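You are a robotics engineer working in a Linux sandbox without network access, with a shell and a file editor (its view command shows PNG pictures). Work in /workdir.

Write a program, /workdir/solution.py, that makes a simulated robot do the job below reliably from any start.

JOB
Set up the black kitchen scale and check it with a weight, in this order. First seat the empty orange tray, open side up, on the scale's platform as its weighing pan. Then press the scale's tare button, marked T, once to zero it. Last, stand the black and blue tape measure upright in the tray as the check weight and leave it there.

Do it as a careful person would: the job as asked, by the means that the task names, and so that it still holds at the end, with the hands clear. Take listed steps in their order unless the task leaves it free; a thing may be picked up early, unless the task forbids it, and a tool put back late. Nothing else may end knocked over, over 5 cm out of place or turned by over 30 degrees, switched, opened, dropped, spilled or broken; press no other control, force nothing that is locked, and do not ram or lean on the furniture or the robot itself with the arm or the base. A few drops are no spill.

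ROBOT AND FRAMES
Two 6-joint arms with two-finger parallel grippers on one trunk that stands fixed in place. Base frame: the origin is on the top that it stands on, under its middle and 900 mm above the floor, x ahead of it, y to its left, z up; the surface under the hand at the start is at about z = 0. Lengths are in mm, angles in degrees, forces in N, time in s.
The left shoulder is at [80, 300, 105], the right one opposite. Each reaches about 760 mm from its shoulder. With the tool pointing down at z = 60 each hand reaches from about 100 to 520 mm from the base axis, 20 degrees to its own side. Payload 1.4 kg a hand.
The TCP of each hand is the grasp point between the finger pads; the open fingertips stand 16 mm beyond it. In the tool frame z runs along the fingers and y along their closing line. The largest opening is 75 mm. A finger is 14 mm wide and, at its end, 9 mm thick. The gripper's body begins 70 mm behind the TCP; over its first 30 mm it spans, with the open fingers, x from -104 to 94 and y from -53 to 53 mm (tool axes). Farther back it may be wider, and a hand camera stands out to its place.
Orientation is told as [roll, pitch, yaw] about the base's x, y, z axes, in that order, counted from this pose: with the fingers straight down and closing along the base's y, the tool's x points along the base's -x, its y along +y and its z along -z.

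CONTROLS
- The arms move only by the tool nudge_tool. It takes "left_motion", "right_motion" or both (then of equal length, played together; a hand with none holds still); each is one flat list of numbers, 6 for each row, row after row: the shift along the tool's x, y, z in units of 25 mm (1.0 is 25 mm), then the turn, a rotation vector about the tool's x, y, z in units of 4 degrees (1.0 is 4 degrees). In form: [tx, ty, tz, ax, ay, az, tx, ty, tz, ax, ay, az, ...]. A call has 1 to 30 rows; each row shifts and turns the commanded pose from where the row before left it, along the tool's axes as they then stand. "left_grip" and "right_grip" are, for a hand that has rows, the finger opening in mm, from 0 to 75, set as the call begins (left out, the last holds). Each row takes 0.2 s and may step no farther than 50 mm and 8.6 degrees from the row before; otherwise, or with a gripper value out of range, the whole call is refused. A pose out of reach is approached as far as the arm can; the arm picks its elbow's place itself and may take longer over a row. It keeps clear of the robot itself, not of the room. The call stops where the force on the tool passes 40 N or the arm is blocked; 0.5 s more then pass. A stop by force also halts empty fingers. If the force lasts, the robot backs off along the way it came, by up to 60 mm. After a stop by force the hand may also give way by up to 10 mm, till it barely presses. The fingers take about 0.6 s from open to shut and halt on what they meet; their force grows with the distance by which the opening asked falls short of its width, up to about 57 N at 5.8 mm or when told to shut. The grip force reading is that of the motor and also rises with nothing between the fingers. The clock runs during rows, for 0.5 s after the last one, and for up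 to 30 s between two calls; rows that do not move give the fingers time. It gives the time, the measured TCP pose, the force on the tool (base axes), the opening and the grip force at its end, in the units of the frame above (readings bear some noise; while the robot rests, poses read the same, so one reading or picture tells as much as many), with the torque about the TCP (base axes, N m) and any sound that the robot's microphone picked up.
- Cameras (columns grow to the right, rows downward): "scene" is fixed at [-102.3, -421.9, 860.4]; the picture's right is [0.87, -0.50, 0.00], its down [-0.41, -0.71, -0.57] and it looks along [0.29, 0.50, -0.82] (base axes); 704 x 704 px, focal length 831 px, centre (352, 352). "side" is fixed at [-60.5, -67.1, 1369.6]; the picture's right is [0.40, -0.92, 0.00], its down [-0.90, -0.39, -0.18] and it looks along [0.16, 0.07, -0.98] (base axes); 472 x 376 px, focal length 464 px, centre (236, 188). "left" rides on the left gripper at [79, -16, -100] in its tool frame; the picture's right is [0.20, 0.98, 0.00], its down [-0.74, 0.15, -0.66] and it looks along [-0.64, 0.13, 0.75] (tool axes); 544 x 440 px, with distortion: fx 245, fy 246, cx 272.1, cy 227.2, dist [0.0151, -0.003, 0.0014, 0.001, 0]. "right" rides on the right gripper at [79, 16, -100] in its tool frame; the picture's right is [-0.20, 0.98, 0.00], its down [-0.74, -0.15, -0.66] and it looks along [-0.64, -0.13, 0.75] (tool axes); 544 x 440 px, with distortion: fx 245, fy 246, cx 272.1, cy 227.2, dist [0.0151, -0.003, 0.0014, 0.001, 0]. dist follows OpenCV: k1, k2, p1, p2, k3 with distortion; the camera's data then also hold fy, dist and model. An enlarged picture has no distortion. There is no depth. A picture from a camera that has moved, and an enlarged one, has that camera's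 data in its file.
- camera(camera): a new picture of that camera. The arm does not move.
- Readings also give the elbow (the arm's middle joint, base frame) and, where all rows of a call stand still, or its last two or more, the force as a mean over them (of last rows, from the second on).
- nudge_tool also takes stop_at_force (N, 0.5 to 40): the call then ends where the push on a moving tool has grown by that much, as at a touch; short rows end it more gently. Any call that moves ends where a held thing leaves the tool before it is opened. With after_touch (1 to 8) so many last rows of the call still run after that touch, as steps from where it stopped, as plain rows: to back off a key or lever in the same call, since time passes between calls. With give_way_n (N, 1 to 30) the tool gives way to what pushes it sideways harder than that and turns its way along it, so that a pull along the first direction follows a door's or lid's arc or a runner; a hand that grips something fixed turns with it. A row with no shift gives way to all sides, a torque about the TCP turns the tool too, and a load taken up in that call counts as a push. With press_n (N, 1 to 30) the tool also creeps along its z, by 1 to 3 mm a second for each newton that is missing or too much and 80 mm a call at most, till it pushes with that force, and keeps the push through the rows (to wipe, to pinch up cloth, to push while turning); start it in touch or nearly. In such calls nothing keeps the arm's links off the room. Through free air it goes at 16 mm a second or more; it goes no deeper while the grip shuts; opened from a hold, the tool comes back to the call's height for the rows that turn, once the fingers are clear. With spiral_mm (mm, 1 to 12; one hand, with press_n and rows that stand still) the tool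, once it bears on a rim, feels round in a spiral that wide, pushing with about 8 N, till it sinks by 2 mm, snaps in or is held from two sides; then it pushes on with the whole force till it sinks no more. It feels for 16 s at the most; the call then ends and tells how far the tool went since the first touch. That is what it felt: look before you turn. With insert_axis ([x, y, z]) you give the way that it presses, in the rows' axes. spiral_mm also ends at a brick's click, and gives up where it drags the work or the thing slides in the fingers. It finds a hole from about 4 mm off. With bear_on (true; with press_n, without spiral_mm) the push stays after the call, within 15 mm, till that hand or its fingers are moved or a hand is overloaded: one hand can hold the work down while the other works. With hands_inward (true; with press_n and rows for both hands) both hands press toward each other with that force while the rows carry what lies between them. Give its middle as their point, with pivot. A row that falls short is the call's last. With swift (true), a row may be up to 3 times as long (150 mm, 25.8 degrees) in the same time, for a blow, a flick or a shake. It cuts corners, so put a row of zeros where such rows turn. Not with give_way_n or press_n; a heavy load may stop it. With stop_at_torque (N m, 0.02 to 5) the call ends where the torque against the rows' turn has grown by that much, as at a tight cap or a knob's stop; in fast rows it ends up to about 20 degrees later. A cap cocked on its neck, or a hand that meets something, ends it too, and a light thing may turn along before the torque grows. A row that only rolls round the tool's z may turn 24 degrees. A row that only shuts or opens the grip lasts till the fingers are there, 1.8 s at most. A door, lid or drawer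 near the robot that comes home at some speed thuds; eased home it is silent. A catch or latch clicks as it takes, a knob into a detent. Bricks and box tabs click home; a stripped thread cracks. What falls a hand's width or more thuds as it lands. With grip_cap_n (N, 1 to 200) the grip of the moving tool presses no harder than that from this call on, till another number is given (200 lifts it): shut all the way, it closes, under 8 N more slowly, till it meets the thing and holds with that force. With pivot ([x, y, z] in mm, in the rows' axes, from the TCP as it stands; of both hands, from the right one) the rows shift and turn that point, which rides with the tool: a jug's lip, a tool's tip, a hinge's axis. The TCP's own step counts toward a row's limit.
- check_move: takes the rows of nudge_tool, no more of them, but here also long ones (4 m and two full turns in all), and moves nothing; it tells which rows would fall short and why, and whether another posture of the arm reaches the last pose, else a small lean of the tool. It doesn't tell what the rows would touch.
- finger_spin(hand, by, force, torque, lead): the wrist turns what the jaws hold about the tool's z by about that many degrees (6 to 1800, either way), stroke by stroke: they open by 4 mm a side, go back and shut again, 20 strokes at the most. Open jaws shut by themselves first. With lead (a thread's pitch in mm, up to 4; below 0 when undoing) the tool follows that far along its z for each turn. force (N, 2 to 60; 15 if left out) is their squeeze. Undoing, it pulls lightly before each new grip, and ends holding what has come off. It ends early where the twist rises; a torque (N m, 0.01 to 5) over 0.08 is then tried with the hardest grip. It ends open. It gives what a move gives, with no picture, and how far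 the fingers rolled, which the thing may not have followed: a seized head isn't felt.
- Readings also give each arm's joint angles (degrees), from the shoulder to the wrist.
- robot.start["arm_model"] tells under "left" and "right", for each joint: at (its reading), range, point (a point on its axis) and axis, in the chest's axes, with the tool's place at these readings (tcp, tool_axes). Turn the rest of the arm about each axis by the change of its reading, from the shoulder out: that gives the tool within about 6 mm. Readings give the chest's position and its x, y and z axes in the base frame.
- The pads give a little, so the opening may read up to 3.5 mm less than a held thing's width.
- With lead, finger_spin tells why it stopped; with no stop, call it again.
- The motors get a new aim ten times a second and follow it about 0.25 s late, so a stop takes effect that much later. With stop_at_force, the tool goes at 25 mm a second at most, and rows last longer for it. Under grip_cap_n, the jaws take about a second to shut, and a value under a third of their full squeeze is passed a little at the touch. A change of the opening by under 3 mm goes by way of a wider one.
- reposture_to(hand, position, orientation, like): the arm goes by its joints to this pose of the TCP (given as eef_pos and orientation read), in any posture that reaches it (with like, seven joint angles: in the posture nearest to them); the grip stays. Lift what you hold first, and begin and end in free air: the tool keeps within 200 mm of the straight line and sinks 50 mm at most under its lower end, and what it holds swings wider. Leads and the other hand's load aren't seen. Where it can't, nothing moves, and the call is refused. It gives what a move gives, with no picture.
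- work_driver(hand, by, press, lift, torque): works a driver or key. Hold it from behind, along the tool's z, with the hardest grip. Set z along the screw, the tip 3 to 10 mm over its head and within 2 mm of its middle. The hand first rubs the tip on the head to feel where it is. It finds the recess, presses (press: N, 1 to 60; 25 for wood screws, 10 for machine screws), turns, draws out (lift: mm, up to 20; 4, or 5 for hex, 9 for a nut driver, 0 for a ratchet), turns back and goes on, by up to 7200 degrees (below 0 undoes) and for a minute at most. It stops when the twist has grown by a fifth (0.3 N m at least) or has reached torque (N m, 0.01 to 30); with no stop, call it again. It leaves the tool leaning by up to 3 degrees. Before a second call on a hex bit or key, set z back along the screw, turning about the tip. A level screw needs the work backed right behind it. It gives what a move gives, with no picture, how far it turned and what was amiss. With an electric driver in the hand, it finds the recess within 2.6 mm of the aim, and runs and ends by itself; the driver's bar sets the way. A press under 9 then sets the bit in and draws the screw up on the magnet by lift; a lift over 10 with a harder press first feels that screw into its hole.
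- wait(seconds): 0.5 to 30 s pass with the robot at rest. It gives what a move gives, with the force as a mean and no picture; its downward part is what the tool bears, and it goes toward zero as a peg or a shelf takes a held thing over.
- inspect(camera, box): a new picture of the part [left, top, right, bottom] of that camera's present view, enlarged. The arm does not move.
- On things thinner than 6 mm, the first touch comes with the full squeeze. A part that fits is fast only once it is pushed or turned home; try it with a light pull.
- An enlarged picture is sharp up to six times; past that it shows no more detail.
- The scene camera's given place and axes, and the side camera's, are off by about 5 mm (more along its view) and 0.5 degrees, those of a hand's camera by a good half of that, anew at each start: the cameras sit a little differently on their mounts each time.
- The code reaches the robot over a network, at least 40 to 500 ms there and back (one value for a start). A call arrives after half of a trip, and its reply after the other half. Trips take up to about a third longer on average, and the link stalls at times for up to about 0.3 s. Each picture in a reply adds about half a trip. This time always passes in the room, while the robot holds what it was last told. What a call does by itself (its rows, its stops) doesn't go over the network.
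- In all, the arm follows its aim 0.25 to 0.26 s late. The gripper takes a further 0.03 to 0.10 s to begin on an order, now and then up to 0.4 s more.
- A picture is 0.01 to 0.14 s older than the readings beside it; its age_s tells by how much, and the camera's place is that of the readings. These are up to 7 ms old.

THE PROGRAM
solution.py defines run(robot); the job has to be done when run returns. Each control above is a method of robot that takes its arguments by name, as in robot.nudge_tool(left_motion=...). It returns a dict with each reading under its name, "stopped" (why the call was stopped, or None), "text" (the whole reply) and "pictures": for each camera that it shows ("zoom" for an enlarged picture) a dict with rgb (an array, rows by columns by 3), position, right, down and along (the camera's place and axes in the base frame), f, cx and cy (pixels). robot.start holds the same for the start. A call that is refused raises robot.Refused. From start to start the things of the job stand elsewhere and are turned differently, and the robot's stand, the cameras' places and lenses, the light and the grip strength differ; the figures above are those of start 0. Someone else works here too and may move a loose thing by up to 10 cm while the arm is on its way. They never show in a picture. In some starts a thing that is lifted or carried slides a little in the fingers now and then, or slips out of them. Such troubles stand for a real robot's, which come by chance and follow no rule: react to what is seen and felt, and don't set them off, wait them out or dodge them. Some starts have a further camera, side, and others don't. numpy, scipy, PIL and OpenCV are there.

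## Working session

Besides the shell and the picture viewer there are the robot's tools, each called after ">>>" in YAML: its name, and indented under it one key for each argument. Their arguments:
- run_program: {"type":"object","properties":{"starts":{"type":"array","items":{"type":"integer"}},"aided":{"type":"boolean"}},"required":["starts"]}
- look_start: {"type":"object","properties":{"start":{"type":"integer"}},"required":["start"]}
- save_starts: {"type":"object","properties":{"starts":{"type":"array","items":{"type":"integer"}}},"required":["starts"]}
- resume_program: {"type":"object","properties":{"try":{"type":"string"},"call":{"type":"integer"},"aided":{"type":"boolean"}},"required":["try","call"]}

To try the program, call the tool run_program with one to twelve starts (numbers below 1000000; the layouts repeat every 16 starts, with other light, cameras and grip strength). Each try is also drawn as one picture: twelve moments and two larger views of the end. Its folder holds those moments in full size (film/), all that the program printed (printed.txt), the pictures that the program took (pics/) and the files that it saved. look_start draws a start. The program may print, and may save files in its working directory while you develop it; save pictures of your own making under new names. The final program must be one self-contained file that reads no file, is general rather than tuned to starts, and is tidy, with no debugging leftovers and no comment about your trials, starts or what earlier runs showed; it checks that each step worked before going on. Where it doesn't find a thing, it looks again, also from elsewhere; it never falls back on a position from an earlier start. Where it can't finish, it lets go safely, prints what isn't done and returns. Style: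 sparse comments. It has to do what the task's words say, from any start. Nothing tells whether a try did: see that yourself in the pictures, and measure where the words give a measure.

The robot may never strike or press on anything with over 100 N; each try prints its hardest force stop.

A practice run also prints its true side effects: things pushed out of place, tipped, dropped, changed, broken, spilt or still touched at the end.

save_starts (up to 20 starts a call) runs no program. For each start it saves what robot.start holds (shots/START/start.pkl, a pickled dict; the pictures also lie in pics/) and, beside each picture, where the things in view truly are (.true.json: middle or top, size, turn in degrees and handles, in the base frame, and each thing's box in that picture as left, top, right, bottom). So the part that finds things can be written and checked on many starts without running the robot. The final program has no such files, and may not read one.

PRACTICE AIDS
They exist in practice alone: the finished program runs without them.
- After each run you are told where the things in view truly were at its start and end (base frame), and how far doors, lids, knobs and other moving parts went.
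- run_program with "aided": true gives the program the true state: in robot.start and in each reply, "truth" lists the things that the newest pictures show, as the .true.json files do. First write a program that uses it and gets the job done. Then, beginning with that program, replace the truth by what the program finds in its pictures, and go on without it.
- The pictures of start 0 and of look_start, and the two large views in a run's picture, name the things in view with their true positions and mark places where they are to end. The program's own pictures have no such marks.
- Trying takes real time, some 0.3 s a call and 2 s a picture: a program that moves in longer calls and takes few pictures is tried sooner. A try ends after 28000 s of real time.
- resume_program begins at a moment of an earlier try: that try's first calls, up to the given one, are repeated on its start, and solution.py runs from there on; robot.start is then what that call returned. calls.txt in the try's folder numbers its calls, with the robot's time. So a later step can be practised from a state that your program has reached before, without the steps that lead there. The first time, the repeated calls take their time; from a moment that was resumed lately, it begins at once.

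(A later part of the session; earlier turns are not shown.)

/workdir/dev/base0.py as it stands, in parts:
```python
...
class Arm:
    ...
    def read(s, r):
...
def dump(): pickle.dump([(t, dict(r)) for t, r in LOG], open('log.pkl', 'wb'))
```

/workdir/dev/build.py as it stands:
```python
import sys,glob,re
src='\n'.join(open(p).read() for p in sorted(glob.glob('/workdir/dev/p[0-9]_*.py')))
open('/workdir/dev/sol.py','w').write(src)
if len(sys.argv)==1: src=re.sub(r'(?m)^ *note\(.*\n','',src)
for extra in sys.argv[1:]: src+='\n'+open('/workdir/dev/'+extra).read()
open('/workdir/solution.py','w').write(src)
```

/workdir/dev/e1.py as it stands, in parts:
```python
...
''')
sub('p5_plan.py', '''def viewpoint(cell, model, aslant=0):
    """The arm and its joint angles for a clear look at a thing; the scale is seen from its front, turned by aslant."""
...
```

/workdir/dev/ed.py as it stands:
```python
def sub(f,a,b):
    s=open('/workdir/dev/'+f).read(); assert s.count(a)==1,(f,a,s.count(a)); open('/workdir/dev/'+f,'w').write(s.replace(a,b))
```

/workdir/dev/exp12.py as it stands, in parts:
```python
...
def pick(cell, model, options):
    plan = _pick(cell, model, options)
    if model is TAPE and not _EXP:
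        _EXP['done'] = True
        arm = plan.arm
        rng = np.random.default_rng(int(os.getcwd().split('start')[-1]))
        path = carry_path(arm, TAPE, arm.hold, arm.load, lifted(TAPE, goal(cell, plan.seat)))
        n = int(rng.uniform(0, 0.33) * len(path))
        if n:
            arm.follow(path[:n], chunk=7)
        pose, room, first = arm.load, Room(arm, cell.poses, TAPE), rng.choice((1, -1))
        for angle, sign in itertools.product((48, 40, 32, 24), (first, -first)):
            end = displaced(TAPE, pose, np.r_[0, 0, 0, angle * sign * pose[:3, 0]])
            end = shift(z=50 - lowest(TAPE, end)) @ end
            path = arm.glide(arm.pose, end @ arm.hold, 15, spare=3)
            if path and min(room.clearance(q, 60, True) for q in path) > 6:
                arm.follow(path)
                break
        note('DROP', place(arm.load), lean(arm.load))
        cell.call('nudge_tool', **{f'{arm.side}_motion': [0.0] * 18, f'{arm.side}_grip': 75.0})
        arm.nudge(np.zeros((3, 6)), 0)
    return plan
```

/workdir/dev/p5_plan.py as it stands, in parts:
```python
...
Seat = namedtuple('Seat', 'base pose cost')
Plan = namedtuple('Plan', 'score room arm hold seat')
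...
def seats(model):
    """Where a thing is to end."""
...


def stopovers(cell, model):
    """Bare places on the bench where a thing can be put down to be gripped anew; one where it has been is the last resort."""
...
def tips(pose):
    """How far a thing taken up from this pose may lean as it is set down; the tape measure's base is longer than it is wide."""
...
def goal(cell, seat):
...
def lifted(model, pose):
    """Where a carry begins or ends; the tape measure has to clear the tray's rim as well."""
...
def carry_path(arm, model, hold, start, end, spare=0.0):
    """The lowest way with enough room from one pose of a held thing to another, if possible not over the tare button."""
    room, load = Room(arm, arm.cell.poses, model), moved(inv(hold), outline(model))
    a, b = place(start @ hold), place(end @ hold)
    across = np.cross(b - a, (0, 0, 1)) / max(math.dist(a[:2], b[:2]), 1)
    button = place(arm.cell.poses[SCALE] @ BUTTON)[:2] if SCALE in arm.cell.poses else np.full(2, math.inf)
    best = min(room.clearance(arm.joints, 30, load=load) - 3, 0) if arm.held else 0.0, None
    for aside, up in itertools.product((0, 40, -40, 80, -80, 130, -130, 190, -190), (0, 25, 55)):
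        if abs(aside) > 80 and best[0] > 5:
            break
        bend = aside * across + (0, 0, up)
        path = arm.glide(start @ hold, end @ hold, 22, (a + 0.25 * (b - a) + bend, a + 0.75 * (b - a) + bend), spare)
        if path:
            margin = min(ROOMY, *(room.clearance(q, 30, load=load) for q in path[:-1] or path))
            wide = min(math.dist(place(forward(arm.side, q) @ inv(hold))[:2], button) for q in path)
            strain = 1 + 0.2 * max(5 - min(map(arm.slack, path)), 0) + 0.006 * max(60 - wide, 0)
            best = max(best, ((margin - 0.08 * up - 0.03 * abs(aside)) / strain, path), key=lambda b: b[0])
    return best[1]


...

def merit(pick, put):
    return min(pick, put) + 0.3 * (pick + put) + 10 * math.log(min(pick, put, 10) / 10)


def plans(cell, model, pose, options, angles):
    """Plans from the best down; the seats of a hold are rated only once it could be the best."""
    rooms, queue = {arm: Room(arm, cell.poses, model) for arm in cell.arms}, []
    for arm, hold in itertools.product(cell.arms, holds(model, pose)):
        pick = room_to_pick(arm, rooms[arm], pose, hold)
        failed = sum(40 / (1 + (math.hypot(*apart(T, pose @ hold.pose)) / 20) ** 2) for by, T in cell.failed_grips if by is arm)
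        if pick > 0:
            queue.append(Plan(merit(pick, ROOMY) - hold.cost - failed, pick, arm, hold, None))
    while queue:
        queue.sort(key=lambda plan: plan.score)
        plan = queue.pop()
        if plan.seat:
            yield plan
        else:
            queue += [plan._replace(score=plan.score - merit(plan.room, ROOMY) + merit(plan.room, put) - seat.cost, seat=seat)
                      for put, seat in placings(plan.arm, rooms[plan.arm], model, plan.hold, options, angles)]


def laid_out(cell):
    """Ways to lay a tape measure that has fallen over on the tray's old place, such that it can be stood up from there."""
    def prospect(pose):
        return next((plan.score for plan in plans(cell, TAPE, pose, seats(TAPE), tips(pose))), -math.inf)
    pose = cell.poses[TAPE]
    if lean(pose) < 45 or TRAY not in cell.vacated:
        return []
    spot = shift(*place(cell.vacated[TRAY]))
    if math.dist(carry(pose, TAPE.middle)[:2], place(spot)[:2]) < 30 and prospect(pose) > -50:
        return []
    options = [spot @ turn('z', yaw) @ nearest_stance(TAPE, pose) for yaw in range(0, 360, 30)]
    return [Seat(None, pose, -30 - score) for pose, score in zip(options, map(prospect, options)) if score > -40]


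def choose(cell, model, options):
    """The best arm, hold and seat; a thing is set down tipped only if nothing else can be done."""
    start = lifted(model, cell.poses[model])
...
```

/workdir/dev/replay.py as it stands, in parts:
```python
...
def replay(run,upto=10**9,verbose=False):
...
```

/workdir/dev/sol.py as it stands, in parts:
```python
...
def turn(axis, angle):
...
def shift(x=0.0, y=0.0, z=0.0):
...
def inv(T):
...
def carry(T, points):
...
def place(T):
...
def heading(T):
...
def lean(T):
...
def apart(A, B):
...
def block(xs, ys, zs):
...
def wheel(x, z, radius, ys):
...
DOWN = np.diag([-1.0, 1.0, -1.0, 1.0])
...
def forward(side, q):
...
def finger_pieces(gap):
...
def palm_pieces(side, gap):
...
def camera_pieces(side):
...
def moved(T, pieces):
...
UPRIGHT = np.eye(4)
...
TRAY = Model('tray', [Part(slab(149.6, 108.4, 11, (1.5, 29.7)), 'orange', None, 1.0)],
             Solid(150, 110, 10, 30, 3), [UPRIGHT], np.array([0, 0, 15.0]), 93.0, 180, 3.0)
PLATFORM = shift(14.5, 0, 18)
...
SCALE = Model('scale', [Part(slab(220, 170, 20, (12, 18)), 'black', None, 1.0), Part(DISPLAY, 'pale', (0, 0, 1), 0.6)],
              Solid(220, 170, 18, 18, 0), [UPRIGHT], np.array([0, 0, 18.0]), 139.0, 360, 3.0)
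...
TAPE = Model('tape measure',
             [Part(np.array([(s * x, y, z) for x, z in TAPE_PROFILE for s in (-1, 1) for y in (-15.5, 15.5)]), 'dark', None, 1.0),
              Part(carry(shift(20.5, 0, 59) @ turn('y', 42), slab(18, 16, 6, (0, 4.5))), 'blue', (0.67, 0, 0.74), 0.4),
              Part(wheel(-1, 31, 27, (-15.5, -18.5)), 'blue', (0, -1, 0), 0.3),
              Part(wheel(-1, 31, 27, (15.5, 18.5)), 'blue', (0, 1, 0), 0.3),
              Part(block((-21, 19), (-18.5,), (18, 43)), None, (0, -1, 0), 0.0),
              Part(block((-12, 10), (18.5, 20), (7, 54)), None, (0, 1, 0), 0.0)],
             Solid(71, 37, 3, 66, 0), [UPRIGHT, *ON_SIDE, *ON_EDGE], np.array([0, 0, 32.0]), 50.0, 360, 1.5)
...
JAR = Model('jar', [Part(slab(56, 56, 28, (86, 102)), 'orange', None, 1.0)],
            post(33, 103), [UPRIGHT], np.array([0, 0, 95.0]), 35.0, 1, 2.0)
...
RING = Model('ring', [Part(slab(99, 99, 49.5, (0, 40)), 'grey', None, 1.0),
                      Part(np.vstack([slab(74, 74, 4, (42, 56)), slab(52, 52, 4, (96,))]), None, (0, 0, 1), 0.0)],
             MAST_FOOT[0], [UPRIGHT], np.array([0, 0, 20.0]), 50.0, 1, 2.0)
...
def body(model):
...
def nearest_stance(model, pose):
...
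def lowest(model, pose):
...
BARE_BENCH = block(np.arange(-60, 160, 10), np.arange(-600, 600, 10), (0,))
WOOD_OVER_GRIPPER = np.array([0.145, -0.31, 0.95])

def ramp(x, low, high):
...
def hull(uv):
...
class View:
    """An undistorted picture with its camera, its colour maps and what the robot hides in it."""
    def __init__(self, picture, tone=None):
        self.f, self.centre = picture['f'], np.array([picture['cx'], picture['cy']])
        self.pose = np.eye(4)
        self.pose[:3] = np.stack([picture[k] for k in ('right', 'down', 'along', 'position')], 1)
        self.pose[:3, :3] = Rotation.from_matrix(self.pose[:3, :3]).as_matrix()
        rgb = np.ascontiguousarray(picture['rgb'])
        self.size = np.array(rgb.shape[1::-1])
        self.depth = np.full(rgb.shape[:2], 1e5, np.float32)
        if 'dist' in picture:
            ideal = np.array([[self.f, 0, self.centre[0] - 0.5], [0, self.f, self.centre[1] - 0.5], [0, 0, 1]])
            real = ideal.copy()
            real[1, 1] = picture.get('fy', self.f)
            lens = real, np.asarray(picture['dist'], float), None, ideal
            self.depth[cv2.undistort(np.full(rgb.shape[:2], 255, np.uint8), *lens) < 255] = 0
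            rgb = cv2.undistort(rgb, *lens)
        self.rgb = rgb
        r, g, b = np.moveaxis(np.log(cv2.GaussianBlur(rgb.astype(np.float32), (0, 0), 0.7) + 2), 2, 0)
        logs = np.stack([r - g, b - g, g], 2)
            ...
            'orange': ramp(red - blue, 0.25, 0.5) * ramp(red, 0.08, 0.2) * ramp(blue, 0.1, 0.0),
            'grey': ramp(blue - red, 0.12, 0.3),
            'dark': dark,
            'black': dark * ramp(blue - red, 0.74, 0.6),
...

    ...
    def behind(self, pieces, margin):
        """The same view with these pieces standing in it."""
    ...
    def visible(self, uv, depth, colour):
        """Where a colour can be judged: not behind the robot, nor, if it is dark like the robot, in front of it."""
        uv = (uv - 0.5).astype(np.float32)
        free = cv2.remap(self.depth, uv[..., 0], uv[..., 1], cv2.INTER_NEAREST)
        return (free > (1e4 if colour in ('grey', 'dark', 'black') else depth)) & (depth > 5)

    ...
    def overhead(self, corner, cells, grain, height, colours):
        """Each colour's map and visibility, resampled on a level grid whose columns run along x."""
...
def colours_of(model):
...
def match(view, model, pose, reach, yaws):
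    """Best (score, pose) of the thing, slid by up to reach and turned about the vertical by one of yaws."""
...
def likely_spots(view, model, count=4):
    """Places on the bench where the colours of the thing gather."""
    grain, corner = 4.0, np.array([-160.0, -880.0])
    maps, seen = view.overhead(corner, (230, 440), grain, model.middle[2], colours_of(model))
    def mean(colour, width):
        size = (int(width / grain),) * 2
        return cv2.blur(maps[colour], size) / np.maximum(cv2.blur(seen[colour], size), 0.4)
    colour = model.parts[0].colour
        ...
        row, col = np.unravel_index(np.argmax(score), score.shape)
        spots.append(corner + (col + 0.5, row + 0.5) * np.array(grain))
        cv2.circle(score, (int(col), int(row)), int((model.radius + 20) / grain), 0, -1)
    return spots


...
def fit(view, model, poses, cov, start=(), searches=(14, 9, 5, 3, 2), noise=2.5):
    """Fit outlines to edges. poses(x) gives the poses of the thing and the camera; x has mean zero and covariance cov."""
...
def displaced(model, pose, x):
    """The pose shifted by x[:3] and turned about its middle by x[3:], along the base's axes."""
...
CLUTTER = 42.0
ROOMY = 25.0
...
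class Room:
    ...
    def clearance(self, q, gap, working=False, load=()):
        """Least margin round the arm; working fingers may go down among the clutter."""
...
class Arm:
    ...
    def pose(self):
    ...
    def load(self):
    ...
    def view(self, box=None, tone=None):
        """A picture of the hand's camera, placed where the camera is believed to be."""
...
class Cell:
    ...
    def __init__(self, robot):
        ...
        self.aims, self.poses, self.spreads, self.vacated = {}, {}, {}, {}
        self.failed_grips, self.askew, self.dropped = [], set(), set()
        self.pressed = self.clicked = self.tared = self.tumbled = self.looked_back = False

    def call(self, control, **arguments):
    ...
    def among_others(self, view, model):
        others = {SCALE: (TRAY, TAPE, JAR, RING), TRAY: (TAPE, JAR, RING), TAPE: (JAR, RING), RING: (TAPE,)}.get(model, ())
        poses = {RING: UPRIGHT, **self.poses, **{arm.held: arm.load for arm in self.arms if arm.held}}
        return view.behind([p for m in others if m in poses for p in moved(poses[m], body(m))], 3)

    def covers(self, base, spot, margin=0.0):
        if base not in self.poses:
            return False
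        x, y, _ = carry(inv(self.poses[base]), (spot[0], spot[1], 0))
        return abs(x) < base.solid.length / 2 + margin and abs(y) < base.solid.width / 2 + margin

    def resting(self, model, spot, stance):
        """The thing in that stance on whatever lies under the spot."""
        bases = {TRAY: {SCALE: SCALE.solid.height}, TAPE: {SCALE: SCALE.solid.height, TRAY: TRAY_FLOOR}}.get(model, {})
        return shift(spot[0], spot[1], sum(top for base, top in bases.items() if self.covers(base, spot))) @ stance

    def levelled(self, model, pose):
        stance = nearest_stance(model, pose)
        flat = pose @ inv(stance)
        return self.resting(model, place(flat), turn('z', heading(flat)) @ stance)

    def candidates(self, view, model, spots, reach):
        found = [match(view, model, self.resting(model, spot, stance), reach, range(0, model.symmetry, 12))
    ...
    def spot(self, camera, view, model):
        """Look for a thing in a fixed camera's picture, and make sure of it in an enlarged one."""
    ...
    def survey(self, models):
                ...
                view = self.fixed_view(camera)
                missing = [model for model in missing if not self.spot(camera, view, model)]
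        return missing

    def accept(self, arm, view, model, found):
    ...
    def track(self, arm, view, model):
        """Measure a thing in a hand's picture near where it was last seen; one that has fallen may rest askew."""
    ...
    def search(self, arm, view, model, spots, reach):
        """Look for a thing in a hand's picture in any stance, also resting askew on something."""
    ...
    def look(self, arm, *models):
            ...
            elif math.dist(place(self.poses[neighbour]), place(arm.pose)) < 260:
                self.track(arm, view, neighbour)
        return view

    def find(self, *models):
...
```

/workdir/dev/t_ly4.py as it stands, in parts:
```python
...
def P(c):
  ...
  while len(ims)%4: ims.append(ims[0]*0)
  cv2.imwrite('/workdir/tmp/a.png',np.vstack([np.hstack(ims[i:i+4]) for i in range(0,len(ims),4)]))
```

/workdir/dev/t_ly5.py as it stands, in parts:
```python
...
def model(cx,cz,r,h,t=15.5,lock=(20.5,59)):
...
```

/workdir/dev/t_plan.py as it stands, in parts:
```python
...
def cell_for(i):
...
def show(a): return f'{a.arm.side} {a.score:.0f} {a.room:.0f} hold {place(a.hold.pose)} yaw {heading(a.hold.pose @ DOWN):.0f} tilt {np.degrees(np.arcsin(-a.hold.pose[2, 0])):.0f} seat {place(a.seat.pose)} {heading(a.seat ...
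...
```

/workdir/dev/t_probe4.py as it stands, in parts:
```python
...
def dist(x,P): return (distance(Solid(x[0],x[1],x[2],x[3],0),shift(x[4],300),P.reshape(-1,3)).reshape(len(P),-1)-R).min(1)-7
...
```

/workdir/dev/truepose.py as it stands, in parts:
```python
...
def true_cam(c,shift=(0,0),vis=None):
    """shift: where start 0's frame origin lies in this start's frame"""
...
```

```bash
cd /workdir/dev; sed -i 's/^for par in .*/for par in eval(sys.argv[1]):/' t_ly5.py; python3 t_ly5.py "[(-1.5,33,27,18.5),(-1.5,33.4,27,18.5),(-1.8,33.4,27,18.5),(-1.5,33.4,27,18),(-1.5,33.4,27,17.5),(-1.5,33.4,27,19),(-1.5,33.4,27,18.5,16),(-1.5,33.4,27,18.5,15)]"
```

```text
(-1.5, 33, 27, 18.5) mean [0.19, -1.62, 16.61, 0.0, -0.01, 0.51] rms tilt [0.6, 2.1] [-0.7  0.5  0.4 -0.1 -0.1 -0.3 -0.2  0.9  1.2] [-1.2 -0.2 -1.7 -1.5 -1.4  0.  -4.  -3.8 -0.8]
(-1.5, 33.4, 27, 18.5) mean [0.14, -0.38, 16.82, 0.01, -0.03, 0.48] rms tilt [0.5, 1.1] [-0.6  0.8  0.3 -0.1 -0.  -0.3 -0.2  0.6  0.8] [-0.5  0.2  0.  -0.1 -0.9  0.7 -2.1 -1.9  1.2]
(-1.8, 33.4, 27, 18.5) mean [-0.78, -0.44, 16.9, -0.01, -0.04, 0.49] rms tilt [0.9, 1.2] [-1.1  0.2 -0.8 -1.2 -0.6 -0.7 -1.6 -0.8 -0.3] [-0.6  0.1  0.  -0.1 -1.1  0.7 -2.3 -2.   1.2]
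(-1.5, 33.4, 27, 18) mean [0.08, -0.14, 17.07, 0.03, -0.1, 0.5] rms tilt [0.5, 1.0] [-0.6  0.7 -0.  -0.4  0.  -0.4 -0.2  0.6  0.8] [-0.5  0.3  0.7  0.4 -0.8  0.6 -1.7 -1.5  1.4]
(-1.5, 33.4, 27, 17.5) mean [0.09, -0.03, 17.28, 0.05, -0.16, 0.52] rms tilt [0.5, 0.9] [-0.5  0.5  0.2 -0.6  0.1 -0.4 -0.1  0.7  1. ] [-0.4 -0.1  0.5  0.9 -0.8  0.5 -1.3 -1.2  1.6]
(-1.5, 33.4, 27, 19) mean [0.2, -0.64, 16.56, -0.03, 0.02, 0.48] rms tilt [0.5, 1.3] [-0.7  0.8  0.7  0.2 -0.1 -0.2 -0.2  0.6  0.7] [-0.6  0.3 -0.7 -0.6 -0.9  0.7 -2.6 -2.4  1. ]
(-1.5, 33.4, 27, 18.5, 16) mean [0.25, -0.11, 16.53, 0.03, -0.09, 0.51] rms tilt [0.6, 1.0] [-0.3  1.2  0.1 -0.3  0.4 -0.4 -0.1  0.7  1. ] [-0.5  0.4  0.7  0.6 -0.9  0.3 -1.7 -1.5  1.4]
(-1.5, 33.4, 27, 18.5, 15) mean [0.04, -0.7, 17.15, -0.03, 0.02, 0.47] rms tilt [0.5, 1.4] [-0.9  0.3  0.7  0.1 -0.5 -0.3 -0.3  0.5  0.7] [-0.6 -0.  -0.8 -0.8 -1.2  1.2 -2.6 -2.5  1. ]
```

```bash
cd /workdir/dev; cat > t_up3.py <<'E'
import sys,json,glob,pickle,re,os
import truepose as tp, numpy as np
from multiprocessing import Pool
jobs=[]
for d in sorted(glob.glob('/workdir/runs/04[3-6]_start*')):
    if int(d.split('start')[-1])%16 not in (0,3,5,6,8,10,13) or not os.path.exists(d+'/log.pkl'): continue
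    ls=[l for l in open(d+'/notes.txt') if re.search(r'hand (left|right) tape measure .* lean [0-3]\.',l)]
    for l in ls[:1]+ls[-2:]:
        n=int(l[1:l.index(']')]); m=re.search(r'at \[(.*)\] yaw (\S+)',l)
        jobs.append((d,n-1,np.array(m[1].split(),float),float(m[2])))
print(len(jobs))
def work(j):
    d,n,at,yaw=j
    log=pickle.load(open(d+'/log.pkl','rb')); name,k,r=log[n]
    if name!='camera': return None
    side=k['camera']; p={a:(np.array(v) if isinstance(v,list) else v) for a,v in r['pictures'][side].items()}
    c=tp.true_cam(p)
    if c is None or c['inl'][0]<50: return None
    last=[x[2] for x in log[:n+1] if 'time_s' in x[2]][-1]
    return dict(run=d,n=n,side=side,pic=p,true={k:c[k] for k in ('position','right','down','along')},at=at,yaw=yaw,readings={k:v for k,v in last.items() if k not in('pictures','truth')},truth=r.get('truth'))
with Pool(2) as P: out=[o for o in P.map(work,jobs) if o]
pickle.dump(out,open('/workdir/tmp/upright.pkl','wb')); print(len(out))
E
OMP_NUM_THREADS=1 OPENBLAS_NUM_THREADS=1 python3 t_up3.py
cat > t_up4.py <<'E'
import sys; sys.argv=['x','[]']
from t_ly5 import *
data=pickle.load(open('/workdir/tmp/upright.pkl','rb'))
for o in data:
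    v=View(o['pic']); side=o['side']; r=o['readings']; ro,pi,ya=r[side+'_orientation']
    M=inv(shift(*r[side+'_eef_pos'])@turn('z',ya)@turn('y',pi)@turn('x',ro)@DOWN)@v.pose
    v.pose=P(o['true']); g=r[side+'_finger_gap']
    v=v.behind(moved(v.pose@inv(M),finger_pieces(g)+palm_pieces(side,g)),8)
    P0=match(v,TAPE,shift(*o['at'])@turn('z',o['yaw']),40,range(-8,9,4))[1]; line=f"{o['run'][-12:]} {o['n']} z {o['at'][2]:.0f}"
    for m in (TAPE,model(-1.5,33.4,27,18.5)):
        f=fit(v,m,lambda x:(displaced(m,P0,x),v.pose),np.diag([25,25,10,10,10,15.])**2)
        line+=f' | sup {f.support:.2f} {f.length:.0f}/{f.marks:.0f} tilt {f.pose[2,:2]*57.3} z {place(f.pose)[2]:.1f}'
    print(line)
E
python3 t_up4.py
```

```text
33
15
043_start464 117 z 21 | sup 0.94 166/58 tilt [-4.   0.1] z 16.5 | sup 0.93 167/58 tilt [-3.2  0.6] z 17.8
043_start467 87 z 21 | sup 0.85 190/0 tilt [4.2 0.6] z 23.1 | sup 0.85 189/0 tilt [3.1 0.6] z 22.7
043_start469 93 z 21 | sup 0.98 246/132 tilt [-3.3  2.9] z 21.8 | sup 0.99 219/139 tilt [-4.  -0.2] z 22.8
043_start472 83 z 21 | sup 0.98 187/0 tilt [1.5 2.5] z 23.6 | sup 0.98 172/0 tilt [1.5 1.8] z 23.4
044_start480 164 z 21 | sup 0.88 154/58 tilt [-4.4 -2.6] z 14.8 | sup 0.90 152/58 tilt [-4.3 -2.5] z 14.7
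045_start483 50 z 0 | sup 0.98 167/58 tilt [-0.2  2.9] z 5.0 | sup 0.98 163/58 tilt [-0.1  3. ] z 4.0
045_start483 130 z 21 | sup 0.99 154/205 tilt [ 0.9 -0.7] z 21.7 | sup 0.99 143/203 tilt [1.2 1.1] z 22.0
045_start486 49 z 0 | sup 0.99 212/58 tilt [ 7.2 -1.8] z 4.0 | sup 0.99 211/58 tilt [ 7.3 -2.1] z 3.5
045_start486 136 z 21 | sup 0.89 210/142 tilt [-4.4  3.2] z 20.8 | sup 0.85 176/146 tilt [-5.2 -0.7] z 21.2
046_start501 71 z 21 | sup 0.85 192/0 tilt [5.  2.4] z 24.8 | sup 0.84 188/0 tilt [4.8 2.8] z 24.5
046_start504 68 z 21 | sup 0.99 181/0 tilt [3.4 2.3] z 23.1 | sup 0.98 168/0 tilt [2.9 2.2] z 22.7
046_start504 70 z 21 | sup 0.91 233/120 tilt [-2.5  4. ] z 22.0 | sup 0.88 209/123 tilt [-2.8  1.7] z 22.0
046_start506 275 z 21 | sup 0.99 138/183 tilt [ 0.2 -1.4] z 20.0 | sup 1.00 138/182 tilt [0.1 0.4] z 21.1
046_start509 69 z 21 | sup 0.81 181/0 tilt [4.4 1.9] z 19.2 | sup 0.80 174/0 tilt [1.4 0.9] z 17.8
046_start509 71 z 21 | sup 0.88 246/109 tilt [-5.   3.3] z 19.4 | sup 0.87 240/111 tilt [-4.9  1. ] z 19.0
```

```bash
cd /workdir/dev; cat > e.py <<'E'
from ed import sub
f='p2_vision.py'
import re
for g in ('p1_geom.py','p2_vision.py'):
    if 'wheel(-1, 31, 27' in open(g).read(): m=g
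sub(m,"wheel(-1, 31, 27, (-15.5, -18.5))","wheel(-1.5, 33.4, 27, (-15.5, -18.5))")
sub(m,"wheel(-1, 31, 27, (15.5, 18.5))","wheel(-1.5, 33.4, 27, (15.5, 18.5))")
sub(m,"block((-21, 19), (-18.5,), (18, 43))","block((-21.5, 18.5), (-18.5,), (21, 46))")
sub(m,"block((-12, 10), (18.5, 20), (7, 54))","block((-12.5, 9.5), (18.5, 20), (11, 59))")
sub(f,"WOOD_OVER_GRIPPER =","CHART_CORNER, CHART_CELLS, CHART_GRAIN = np.array([-160.0, -880.0]), (230, 440), 4.0\nWOOD_OVER_GRIPPER =")
sub(f,"""            'grey': ramp(blue - red, 0.12, 0.3),
""","""            'wood': ramp(np.abs(red), 0.1, 0.05) * ramp(np.abs(blue), 0.16, 0.08) * ramp(light, -1.0, -0.7),
            'grey': ramp(blue - red, 0.12, 0.3),
""")
sub(f,"colour in ('grey', 'dark', 'black')","colour in ('wood', 'grey', 'dark', 'black')")
sub(f,"Where a colour can be judged: not behind the robot, nor, if it is dark like the robot, in front of it.","Where a colour can be judged: not behind the robot, nor, unless it is a bright one, in front of it.")
sub(f,"""    grain, corner = 4.0, np.array([-160.0, -880.0])
    maps, seen = view.overhead(corner, (230, 440), grain, model.middle[2], colours_of(model))
    def mean(colour, width):
        size = (int(width / grain),) * 2
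""","""    maps, seen = view.overhead(CHART_CORNER, CHART_CELLS, CHART_GRAIN, model.middle[2], colours_of(model))
    def mean(colour, width):
        size = (int(width / CHART_GRAIN),) * 2
""")
sub(f,"""        spots.append(corner + (col + 0.5, row + 0.5) * np.array(grain))
        cv2.circle(score, (int(col), int(row)), int((model.radius + 20) / grain), 0, -1)""","""        spots.append(CHART_CORNER + CHART_GRAIN * np.array([col + 0.5, row + 0.5]))
        cv2.circle(score, (int(col), int(row)), int((model.radius + 20) / CHART_GRAIN), 0, -1)""")
f='p4_cell.py'
sub(f,"""        self.failed_grips, self.askew, self.dropped = [], set(), set()
""","""        self.failed_grips, self.askew, self.dropped = [], set(), set()
        self.cover, self.bare = np.zeros(CHART_CELLS[::-1]), np.full(CHART_CELLS[::-1], 1e3)
""")
sub(f,"""        others = {SCALE: (TRAY, TAPE, JAR, RING), TRAY: (TAPE, JAR, RING), TAPE: (JAR, RING), RING: (TAPE,)}.get(model, ())
        poses = {RING: UPRIGHT, **self.poses, **{arm.held: arm.load for arm in self.arms if arm.held}}
        return view.behind([p for m in others if m in poses for p in moved(poses[m], body(m))], 3)
""","""        others = {SCALE: (TRAY, TAPE, JAR, RING), TRAY: (TAPE, JAR, RING), TAPE: (JAR, RING), RING: (TAPE,)}.get(model, ())
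        return self.among(view, others, 3)

    def among(self, view, models, margin):
        poses = {RING: UPRIGHT, **self.poses, **{arm.held: arm.load for arm in self.arms if arm.held}}
        return view.behind([p for m in models if m in poses for p in moved(poses[m], body(m))], margin)

    def chart(self, view):
        \"\"\"Note where other things cover the bench, and how far each bare spot is from them.\"\"\"
        if all(model in self.poses for model in (SCALE, TRAY, TAPE)):
            maps, seen = self.among(view, (SCALE, TRAY, TAPE), 8).overhead(CHART_CORNER, CHART_CELLS, CHART_GRAIN, 0, ['wood'])
            self.cover += seen['wood'] - 3 * maps['wood']
            self.bare = CHART_GRAIN * ndimage.distance_transform_edt(~ndimage.binary_opening(self.cover > 0.5, np.ones((3, 3))))

    def crowding(self, pieces):
        \"\"\"By how much these pieces together come too near to what covers the bench.\"\"\"
        def leeway(points, radius):
            level = ndimage.map_coordinates(self.bare, (points[:, 1::-1] - CHART_CORNER[::-1]).T / CHART_GRAIN - 0.5, order=1)
            return np.hypot(level, np.maximum(points[:, 2] - CLUTTER, 0)).min() - radius
        return sum(max(ROOMY - leeway(*piece), 0) for piece in pieces)
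""")
sub(f,"""                missing = [model for model in missing if not self.spot(camera, view, model)]
""","""                missing = [model for model in missing if not self.spot(camera, view, model)]
                self.chart(view)
""")
sub(f,"""                self.track(arm, view, neighbour)
        return view""","""                self.track(arm, view, neighbour)
        self.chart(view)
        return view""")
E
python3 e.py; python3 build.py; cat > t_chart.py <<'E'
import sys,pickle,re
exec(open('/workdir/dev/sol.py').read())
def note(*a): pass
np.set_printoptions(precision=1,suppress=True,linewidth=200)
import replay,sol
# replay without planning: only the first calls
ims=[]
for run,upto in zip(sys.argv[1::2],sys.argv[2::2]):
    c,L=replay.replay(run,int(upto))
    im=np.dstack([np.clip(128+20*c.cover,0,255)]*3).astype(np.uint8); im[c.bare==0]=(0,0,255)
    for m,p in c.poses.items():
        uv=(carry(p,body(m)[0].points)[:,:2]-CHART_CORNER)/4; cv2.polylines(im,[uv[hull(uv)].astype(np.int32)],True,(0,255,0))
    ims.append(cv2.resize(np.ascontiguousarray(im.transpose(1,0,2)[::-1,::-1][30:,60:380]),None,fx=2,fy=2,interpolation=cv2.INTER_NEAREST))
    pickle.dump((c.cover,c.bare,{m.name:p for m,p in c.poses.items()}),open(f'/workdir/tmp/chart_{run}.pkl','wb'))
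while len(ims)%2: ims.append(ims[0]*0)
cv2.imwrite('/workdir/tmp/a.png',np.vstack([np.hstack(ims[i:i+2]) for i in range(0,len(ims),2)]))
E
time python3 t_chart.py 046_start506 78 046_start503 60 046_start484 60 046_start507 60
```

```text
Setback: the tape measure slipped out of the fingers.
Setback: the left hand fell short.
Setback: the left arm was stopped: stopped in row 6 (left hand): the held thing left the tool; the commanded pose is now the measured one.
Setback: the left hand fell short.
Setback: the left hand fell short.
stop at 76 nudge_tool
stop at 53 nudge_tool
stop at 10 camera
Setback: the left hand fell short.
stop at 60 nudge_tool
real	5m38.328s
user	5m24.482s
sys	0m2.244s
```

View /workdir/tmp/a.png

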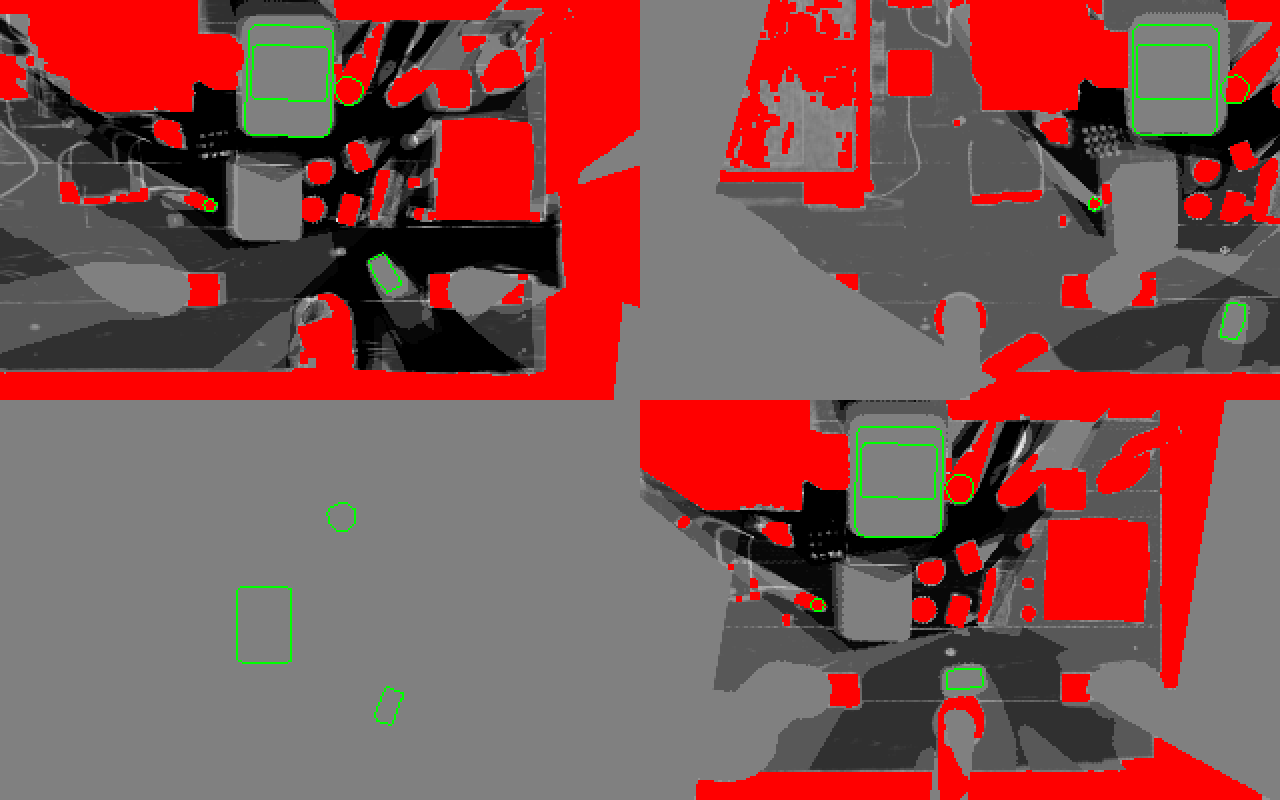

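```bash
cd /workdir/dev; cat > e.py <<'E'
from ed import sub
f='p5_plan.py'
sub(f,"""def merit(pick, put):""","""def hazard(arm, pose, hold):
    \"\"\"What speaks against a hold: like ones that have failed, and small things near a tape measure that has fallen over.\"\"\"
    failed = sum(40 / (1 + (math.hypot(*apart(T, pose @ hold.pose)) / 20) ** 2) for by, T in arm.cell.failed_grips if by is arm)
    hand = finger_pieces(hold.gap) + palm_pieces(arm.side, hold.gap) + camera_pieces(arm.side)
    return failed + (max(arm.cell.crowding(moved(pose @ T, hand)) for T in (hold.pose, hold.entry)) if lean(pose) > 45 else 0)


def merit(pick, put):""")
sub(f,"""        failed = sum(40 / (1 + (math.hypot(*apart(T, pose @ hold.pose)) / 20) ** 2) for by, T in cell.failed_grips if by is arm)
        if pick > 0:
            queue.append(Plan(merit(pick, ROOMY) - hold.cost - failed, pick, arm, hold, None))""","""        if pick > 0:
            queue.append(Plan(merit(pick, ROOMY) - hold.cost - hazard(arm, pose, hold), pick, arm, hold, None))""")
E
python3 e.py; python3 build.py; cat > t_lay.py <<'E'
from t_plan import *
from multiprocessing import Pool
PAN={0:(498,70),1:(498,20),4:(448,70),7:(498,-430),11:(498,120),14:(448,20)}
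cover,bare,poses=pickle.load(open('/workdir/tmp/chart_046_start506.pkl','rb'))
def charted(i):
    c=cell_for(i); c.vacated[TRAY]=c.poses[TRAY]; c.vacated[TAPE]=c.poses[TAPE]; c.poses[TRAY]=c.poses[SCALE]@PLATFORM@turn('z',-90)
    d=(place(c.poses[SCALE])-place(poses['scale']))[:2]/4
    cov=cover.copy(); cov[:,:int((150+160)/4)]=0
    c.cover=ndimage.shift(cov,d[::-1],order=0); c.bare=4*ndimage.distance_transform_edt(~ndimage.binary_opening(c.cover>.5,np.ones((3,3))))
    return c
def job(a):
    i,k,yaw,dx,dy=a
    c=charted(i); P=shift(dx,dy)@shift(*place(c.vacated[TRAY]))@turn('z',yaw)@TAPE.stances[k]; c.poses[TAPE]=P; t0=time.time()
    p=next(plans(c,TAPE,P,seats(TAPE),tips(P)),None)
    if not p: return f'{a} none'
    return f'{a} top->{np.degrees(np.arctan2(P[1,2],P[0,2])):.0f} crowd {hazard(p.arm,P,p.hold):.0f} {show(p)} {time.time()-t0:.1f}s'
if __name__=='__main__':
    with Pool(2) as Q:
        for l in Q.map(job,[(i,1,yaw,0,0) for i in map(int,sys.argv[1:]) for yaw in range(0,360,30)]): print(l)
E
time OMP_NUM_THREADS=1 OPENBLAS_NUM_THREADS=1 python3 t_lay.py 0 7 14
```

```text
(0, 1, 0, 0, 0) top->-90 crowd 23 left -60 13 hold [ 0.  16.6 29.4] yaw -90 tilt 70 seat [-0.  -9.9  7.8] 180 18 8.5s
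(0, 1, 30, 0, 0) none
(0, 1, 60, 0, 0) top->-30 crowd 12 right -48 13 hold [ 0.  16.6 29.4] yaw -90 tilt 70 seat [-0.  -9.9  7.8] 180 18 8.8s
(0, 1, 90, 0, 0) top->-0 crowd 0 left -34 8 hold [ 0.  11.6 29.4] yaw -90 tilt 70 seat [-0.  -9.9  7.8] 180 18 6.7s
(0, 1, 120, 0, 0) top->30 crowd 14 left -53 4 hold [ 0.  11.6 29.4] yaw -90 tilt 70 seat [-0.  -9.9  7.8] 180 18 6.8s
(0, 1, 150, 0, 0) none
(0, 1, 180, 0, 0) none
(0, 1, 210, 0, 0) none
(0, 1, 240, 0, 0) none
(0, 1, 270, 0, 0) none
(0, 1, 300, 0, 0) top->-150 crowd 2 left -40 8 hold [ 0.  16.6 29.4] yaw -90 tilt 70 seat [-0.  -9.9  7.8] 180 18 8.9s
(0, 1, 330, 0, 0) top->-120 crowd 25 left -58 12 hold [ 0.  11.6 29.4] yaw -90 tilt 70 seat [-0.  -9.9  7.8] 180 18 8.8s
(7, 1, 0, 0, 0) top->-90 crowd 29 right -65 15 hold [ 0.  16.6 29.4] yaw -90 tilt 70 seat [-0.  -9.9  7.8] 180 18 4.4s
(7, 1, 30, 0, 0) top->-60 crowd 41 right -77 15 hold [ 0.  16.6 29.4] yaw -90 tilt 70 seat [-0.  -9.9  7.8] 180 18 4.4s
(7, 1, 60, 0, 0) top->-30 crowd 19 right -55 13 hold [ 0.  16.6 29.4] yaw -90 tilt 70 seat [-0.  -9.9  7.8] 180 18 3.7s
(7, 1, 90, 0, 0) top->-0 crowd 0 right -33 10 hold [ 0.  11.6 29.4] yaw -90 tilt 70 seat [-0.  -9.9  7.8] 180 18 3.9s
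(7, 1, 120, 0, 0) none
(7, 1, 150, 0, 0) none
(7, 1, 180, 0, 0) none
(7, 1, 210, 0, 0) none
(7, 1, 240, 0, 0) none
(7, 1, 270, 0, 0) none
(7, 1, 300, 0, 0) top->-150 crowd 1 right -71 1 hold [ 0.  16.6 29.4] yaw -90 tilt 70 seat [-0.  -9.9  7.8] 180 18 5.8s
(7, 1, 330, 0, 0) top->-120 crowd 37 right -69 12 hold [ 0.  11.6 29.4] yaw -90 tilt 70 seat [-0.  -9.9  7.8] 180 18 4.4s
(14, 1, 0, 0, 0) top->-90 crowd 30 right -74 19 hold [ 0.  15.7 31. ] yaw 90 tilt -55 seat [-2.6 -9.6  7.8] 165 18 6.5s
(14, 1, 30, 0, 0) top->-60 crowd 36 right -80 19 hold [ 0.  15.7 31. ] yaw 90 tilt -55 seat [-2.6 -9.6  7.8] 165 18 6.9s
(14, 1, 60, 0, 0) top->-30 crowd 24 right -59 17 hold [ 0.  16.6 29.4] yaw -90 tilt 70 seat [-0.  -9.9  7.8] 180 18 9.8s
(14, 1, 90, 0, 0) top->-0 crowd 11 left -45 8 hold [ 0.  11.6 29.4] yaw -90 tilt 70 seat [-0.  -9.9  7.8] 180 18 8.1s
(14, 1, 120, 0, 0) top->30 crowd 4 left -37 12 hold [ 0.  11.6 29.4] yaw -90 tilt 70 seat [-0.  -9.9  7.8] 180 18 8.9s
(14, 1, 150, 0, 0) none
(14, 1, 180, 0, 0) none
(14, 1, 210, 0, 0) none
(14, 1, 240, 0, 0) none
(14, 1, 270, 0, 0) none
(14, 1, 300, 0, 0) top->-150 crowd 25 left -116 0 hold [ 0.  11.6 29.4] yaw -90 tilt 70 seat [-0.  -9.9  7.8] 180 18 7.9s
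(14, 1, 330, 0, 0) top->-120 crowd 22 right -59 8 hold [ 0.  15.4 31.5] yaw 90 tilt -50 seat [-2.6 -9.6  7.8] 165 18 8.7s
real	2m3.142s
user	3m50.629s
sys	0m1.093s
```

```bash
cd /workdir/dev; cat > e.py <<'E'
from ed import sub
f='p5_plan.py'
sub(f,"""    if math.dist(carry(pose, TAPE.middle)[:2], place(spot)[:2]) < 30 and prospect(pose) > -50:
        return []
    options = [spot @ turn('z', yaw) @ nearest_stance(TAPE, pose) for yaw in range(0, 360, 30)]
    return [Seat(None, pose, -30 - score) for pose, score in zip(options, map(prospect, options)) if score > -40]
""","""    options = [spot @ turn('z', yaw) @ nearest_stance(TAPE, pose) for yaw in range(0, 360, 30)]
    scores = [prospect(option) for option in options]
    if math.dist(carry(pose, TAPE.middle)[:2], place(spot)[:2]) < 30 and prospect(pose) > max(scores) - 18:
        return []
    return [Seat(None, option, 2 * (max(scores) - score)) for option, score in zip(options, scores) if score > max(scores) - 12]
""")
sub(f,"""    best = min(room.clearance(arm.joints, 30, load=load) - 3, 0) if arm.held else 0.0, None
""","""    rise = 25 if abs(lean(end) - lean(start)) > 25 else 0
    best = min(room.clearance(arm.joints, 30, load=load) - 3, 0) if arm.held else 0.0, None
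""")
sub(f,"(margin - 0.08 * up - 0.03 * abs(aside))","(margin - 0.08 * abs(up - rise) - 0.03 * abs(aside))")
sub(f,"""    \"\"\"The lowest way with enough room from one pose of a held thing to another, if possible not over the tare button.\"\"\"""","""    \"\"\"A low way with enough room for a held thing, if possible not over the tare button; one that is stood up goes higher.\"\"\"""")
E
python3 e.py; python3 build.py; cat > t_lay2.py <<'E'
from t_lay import *
def job(a):
    i,k=a
    c=charted(i); T=c.vacated[TAPE]; c.poses[TAPE]=shift(*place(T))@shift(25,20)@turn('z',heading(T))@TAPE.stances[k]; t0=time.time(); line=str(a)
    for _ in range(3):
        try: p=choose(c,TAPE,seats(TAPE)+laid_out(c)+stopovers(c,TAPE))
        except Setback: line+=' FAIL'; break
        P=goal(c,p.seat); line+=f' | crowd {hazard(p.arm,c.poses[TAPE],p.hold):.0f} {show(p)} top->{np.degrees(np.arctan2(P[1,2],P[0,2])):.0f}'
        if p.seat.base or lean(P)<45:
            path=carry_path(p.arm,TAPE,p.hold.pose,lifted(TAPE,c.poses[TAPE]),lifted(TAPE,P),6)
            line+=' low %s'%np.array([lowest(TAPE,forward(p.arm.side,q)@inv(p.hold.pose)) for q in path[::3]]).round().astype(int)
            break
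        c.poses[TAPE]=shift(3,-4)@P
    return line+f' {time.time()-t0:.0f}s'
if __name__=='__main__':
    with Pool(2) as Q:
        for l in Q.imap(job,[(0,1),(1,2),(4,1),(7,2),(11,1),(14,2)]): print(l,flush=True)
E
time OMP_NUM_THREADS=1 OPENBLAS_NUM_THREADS=1 timeout 570 python3 t_lay2.py
```

```text
(0, 1) | crowd 0 right 28 25 hold [ 0.   9.  32.5] yaw 20 tilt 0 seat [187. 134.  17.] 90 90 top->-0 | crowd 0 left -34 8 hold [ 0.  11.6 29.4] yaw -90 tilt 70 seat [-0.  -9.9  7.8] 180 18 top->-0 low [65 85 88 93 85] 134s
(1, 2) | crowd 0 right 24 22 hold [ 0.  -9.  32.5] yaw -155 tilt 0 seat [212.3  43.   17. ] -60 90 top->30 | crowd 8 left -40 12 hold [ -0.  -11.6  29.4] yaw 90 tilt 70 seat [-0.  -9.9  7.8] -0 18 top->-0 low [63 84 87 92 88] 156s
(4, 1) | crowd 0 right 26 24 hold [ 0.   9.  32.5] yaw 10 tilt 0 seat [162.3  93.   17. ] 120 90 top->30 | crowd 5 left -38 12 hold [ 0.  11.6 29.4] yaw -90 tilt 70 seat [-0.  -9.9  7.8] 180 18 top->-0 low [65 84 87 92 88] 117s
(7, 2) | crowd 0 right 30 25 hold [ 0.  -9.  32.5] yaw 5 tilt -0 seat [ 180. -369.   17.] -90 90 top->-0 | crowd 0 right -33 10 hold [ -0.  -11.6  29.4] yaw 90 tilt 70 seat [-0.  -9.9  7.8] -0 18 top->-0 low [64 85 88 94 85] 61s
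(11, 1) | crowd 0 left -19 7 hold [ 0.  11.3 24. ] yaw 90 tilt 65 seat [212.3 143.   17. ] 120 90 top->30 | crowd 8 left -41 10 hold [ 0.  11.6 29.4] yaw -90 tilt 70 seat [-0.  -9.9  7.8] 180 18 top->-0 low [65 84 87 92 88] 95s
(14, 2) | crowd 0 left -48 1 hold [-0.  -7.  26.4] yaw 90 tilt -85 seat [162.3  43.   17. ] -60 90 top->30 | crowd 7 left -40 12 hold [ -0.  -11.6  29.4] yaw 90 tilt 70 seat [-0.  -9.9  7.8] -0 18 top->-0 low [63 84 87 92 88] 120s
real	6m13.520s
user	11m19.203s
sys	0m0.408s
```

```bash
cd /workdir/dev; cat exp4.py; echo ---; cat exp3.py
```

```text
_pick = pick
_EXP = {'done': False}
def pick(cell, model, options):
    plan = _pick(cell, model, options)
    if model is TAPE and not _EXP['done']:
        _EXP['done'] = True
        arm = plan.arm
        k = int(cell.robot.start['pictures']['scene']['rgb'].sum())
        pose, room = arm.load, Room(arm, cell.poses, TAPE)
        toward = place(cell.vacated[TRAY]) - place(pose); toward[2] = 0
        for s, angle, sign in itertools.product((0, 0.15, 0.3, 0.45), (50, 42), (1, -1) if k % 2 else (-1, 1)):
            end = displaced(TAPE, shift(*(toward * s)) @ pose, np.r_[0, 0, 0, angle * sign * pose[:3, 0]])
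            end = shift(z=22 - lowest(TAPE, end)) @ end
            path = arm.glide(arm.pose, end @ arm.hold, 15, spare=4)
            if path and min(room.clearance(q, 75, True) for q in path) > 8:
                arm.follow(path)
                note('DROP', place(arm.load), lean(arm.load))
                cell.call('nudge_tool', **{f'{arm.side}_motion': [0.0] * 12 + [0, 0, -1.0, 0, 0, 0] * 2, f'{arm.side}_grip': 75.0})
                arm.nudge(np.zeros((3, 6)), 0)
    return plan
---
_nudge = Arm.nudge
_EXP = {'n': 0}
def _dropper(self, rows, gap=None, **options):
    if self.held is TAPE and _EXP['n'] >= 0:
        _EXP['n'] += 1
        if _EXP['n'] == 2 + int(self.cell.robot.start['pictures']['scene']['rgb'].sum()) % 4:
            _EXP['n'] = -1
            rows = np.array(rows)
            note('DROP', place(self.load))
            self.cell.call('nudge_tool', **{f'{self.side}_motion': [float(v) for v in np.ravel(rows[:4])], f'{self.side}_grip': 75.0 if self.gap > 60 else 45.0})
            return _nudge(self, np.zeros((3, 6)), 0)
    return _nudge(self, rows, gap, **options)
Arm.nudge = _dropper
```

```bash
cd /workdir/dev; sed -e 's/(48, 40, 32, 24)/(68, 60, 52, 44)/' -e 's/rng.uniform(0, 0.33)/rng.uniform(0, 0.55)/' -e 's/shift(z=50 - lowest/shift(z=55 - lowest/' exp12.py > exp15.py; python3 build.py hook.py exp15.py
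```

```text
(no output)
```

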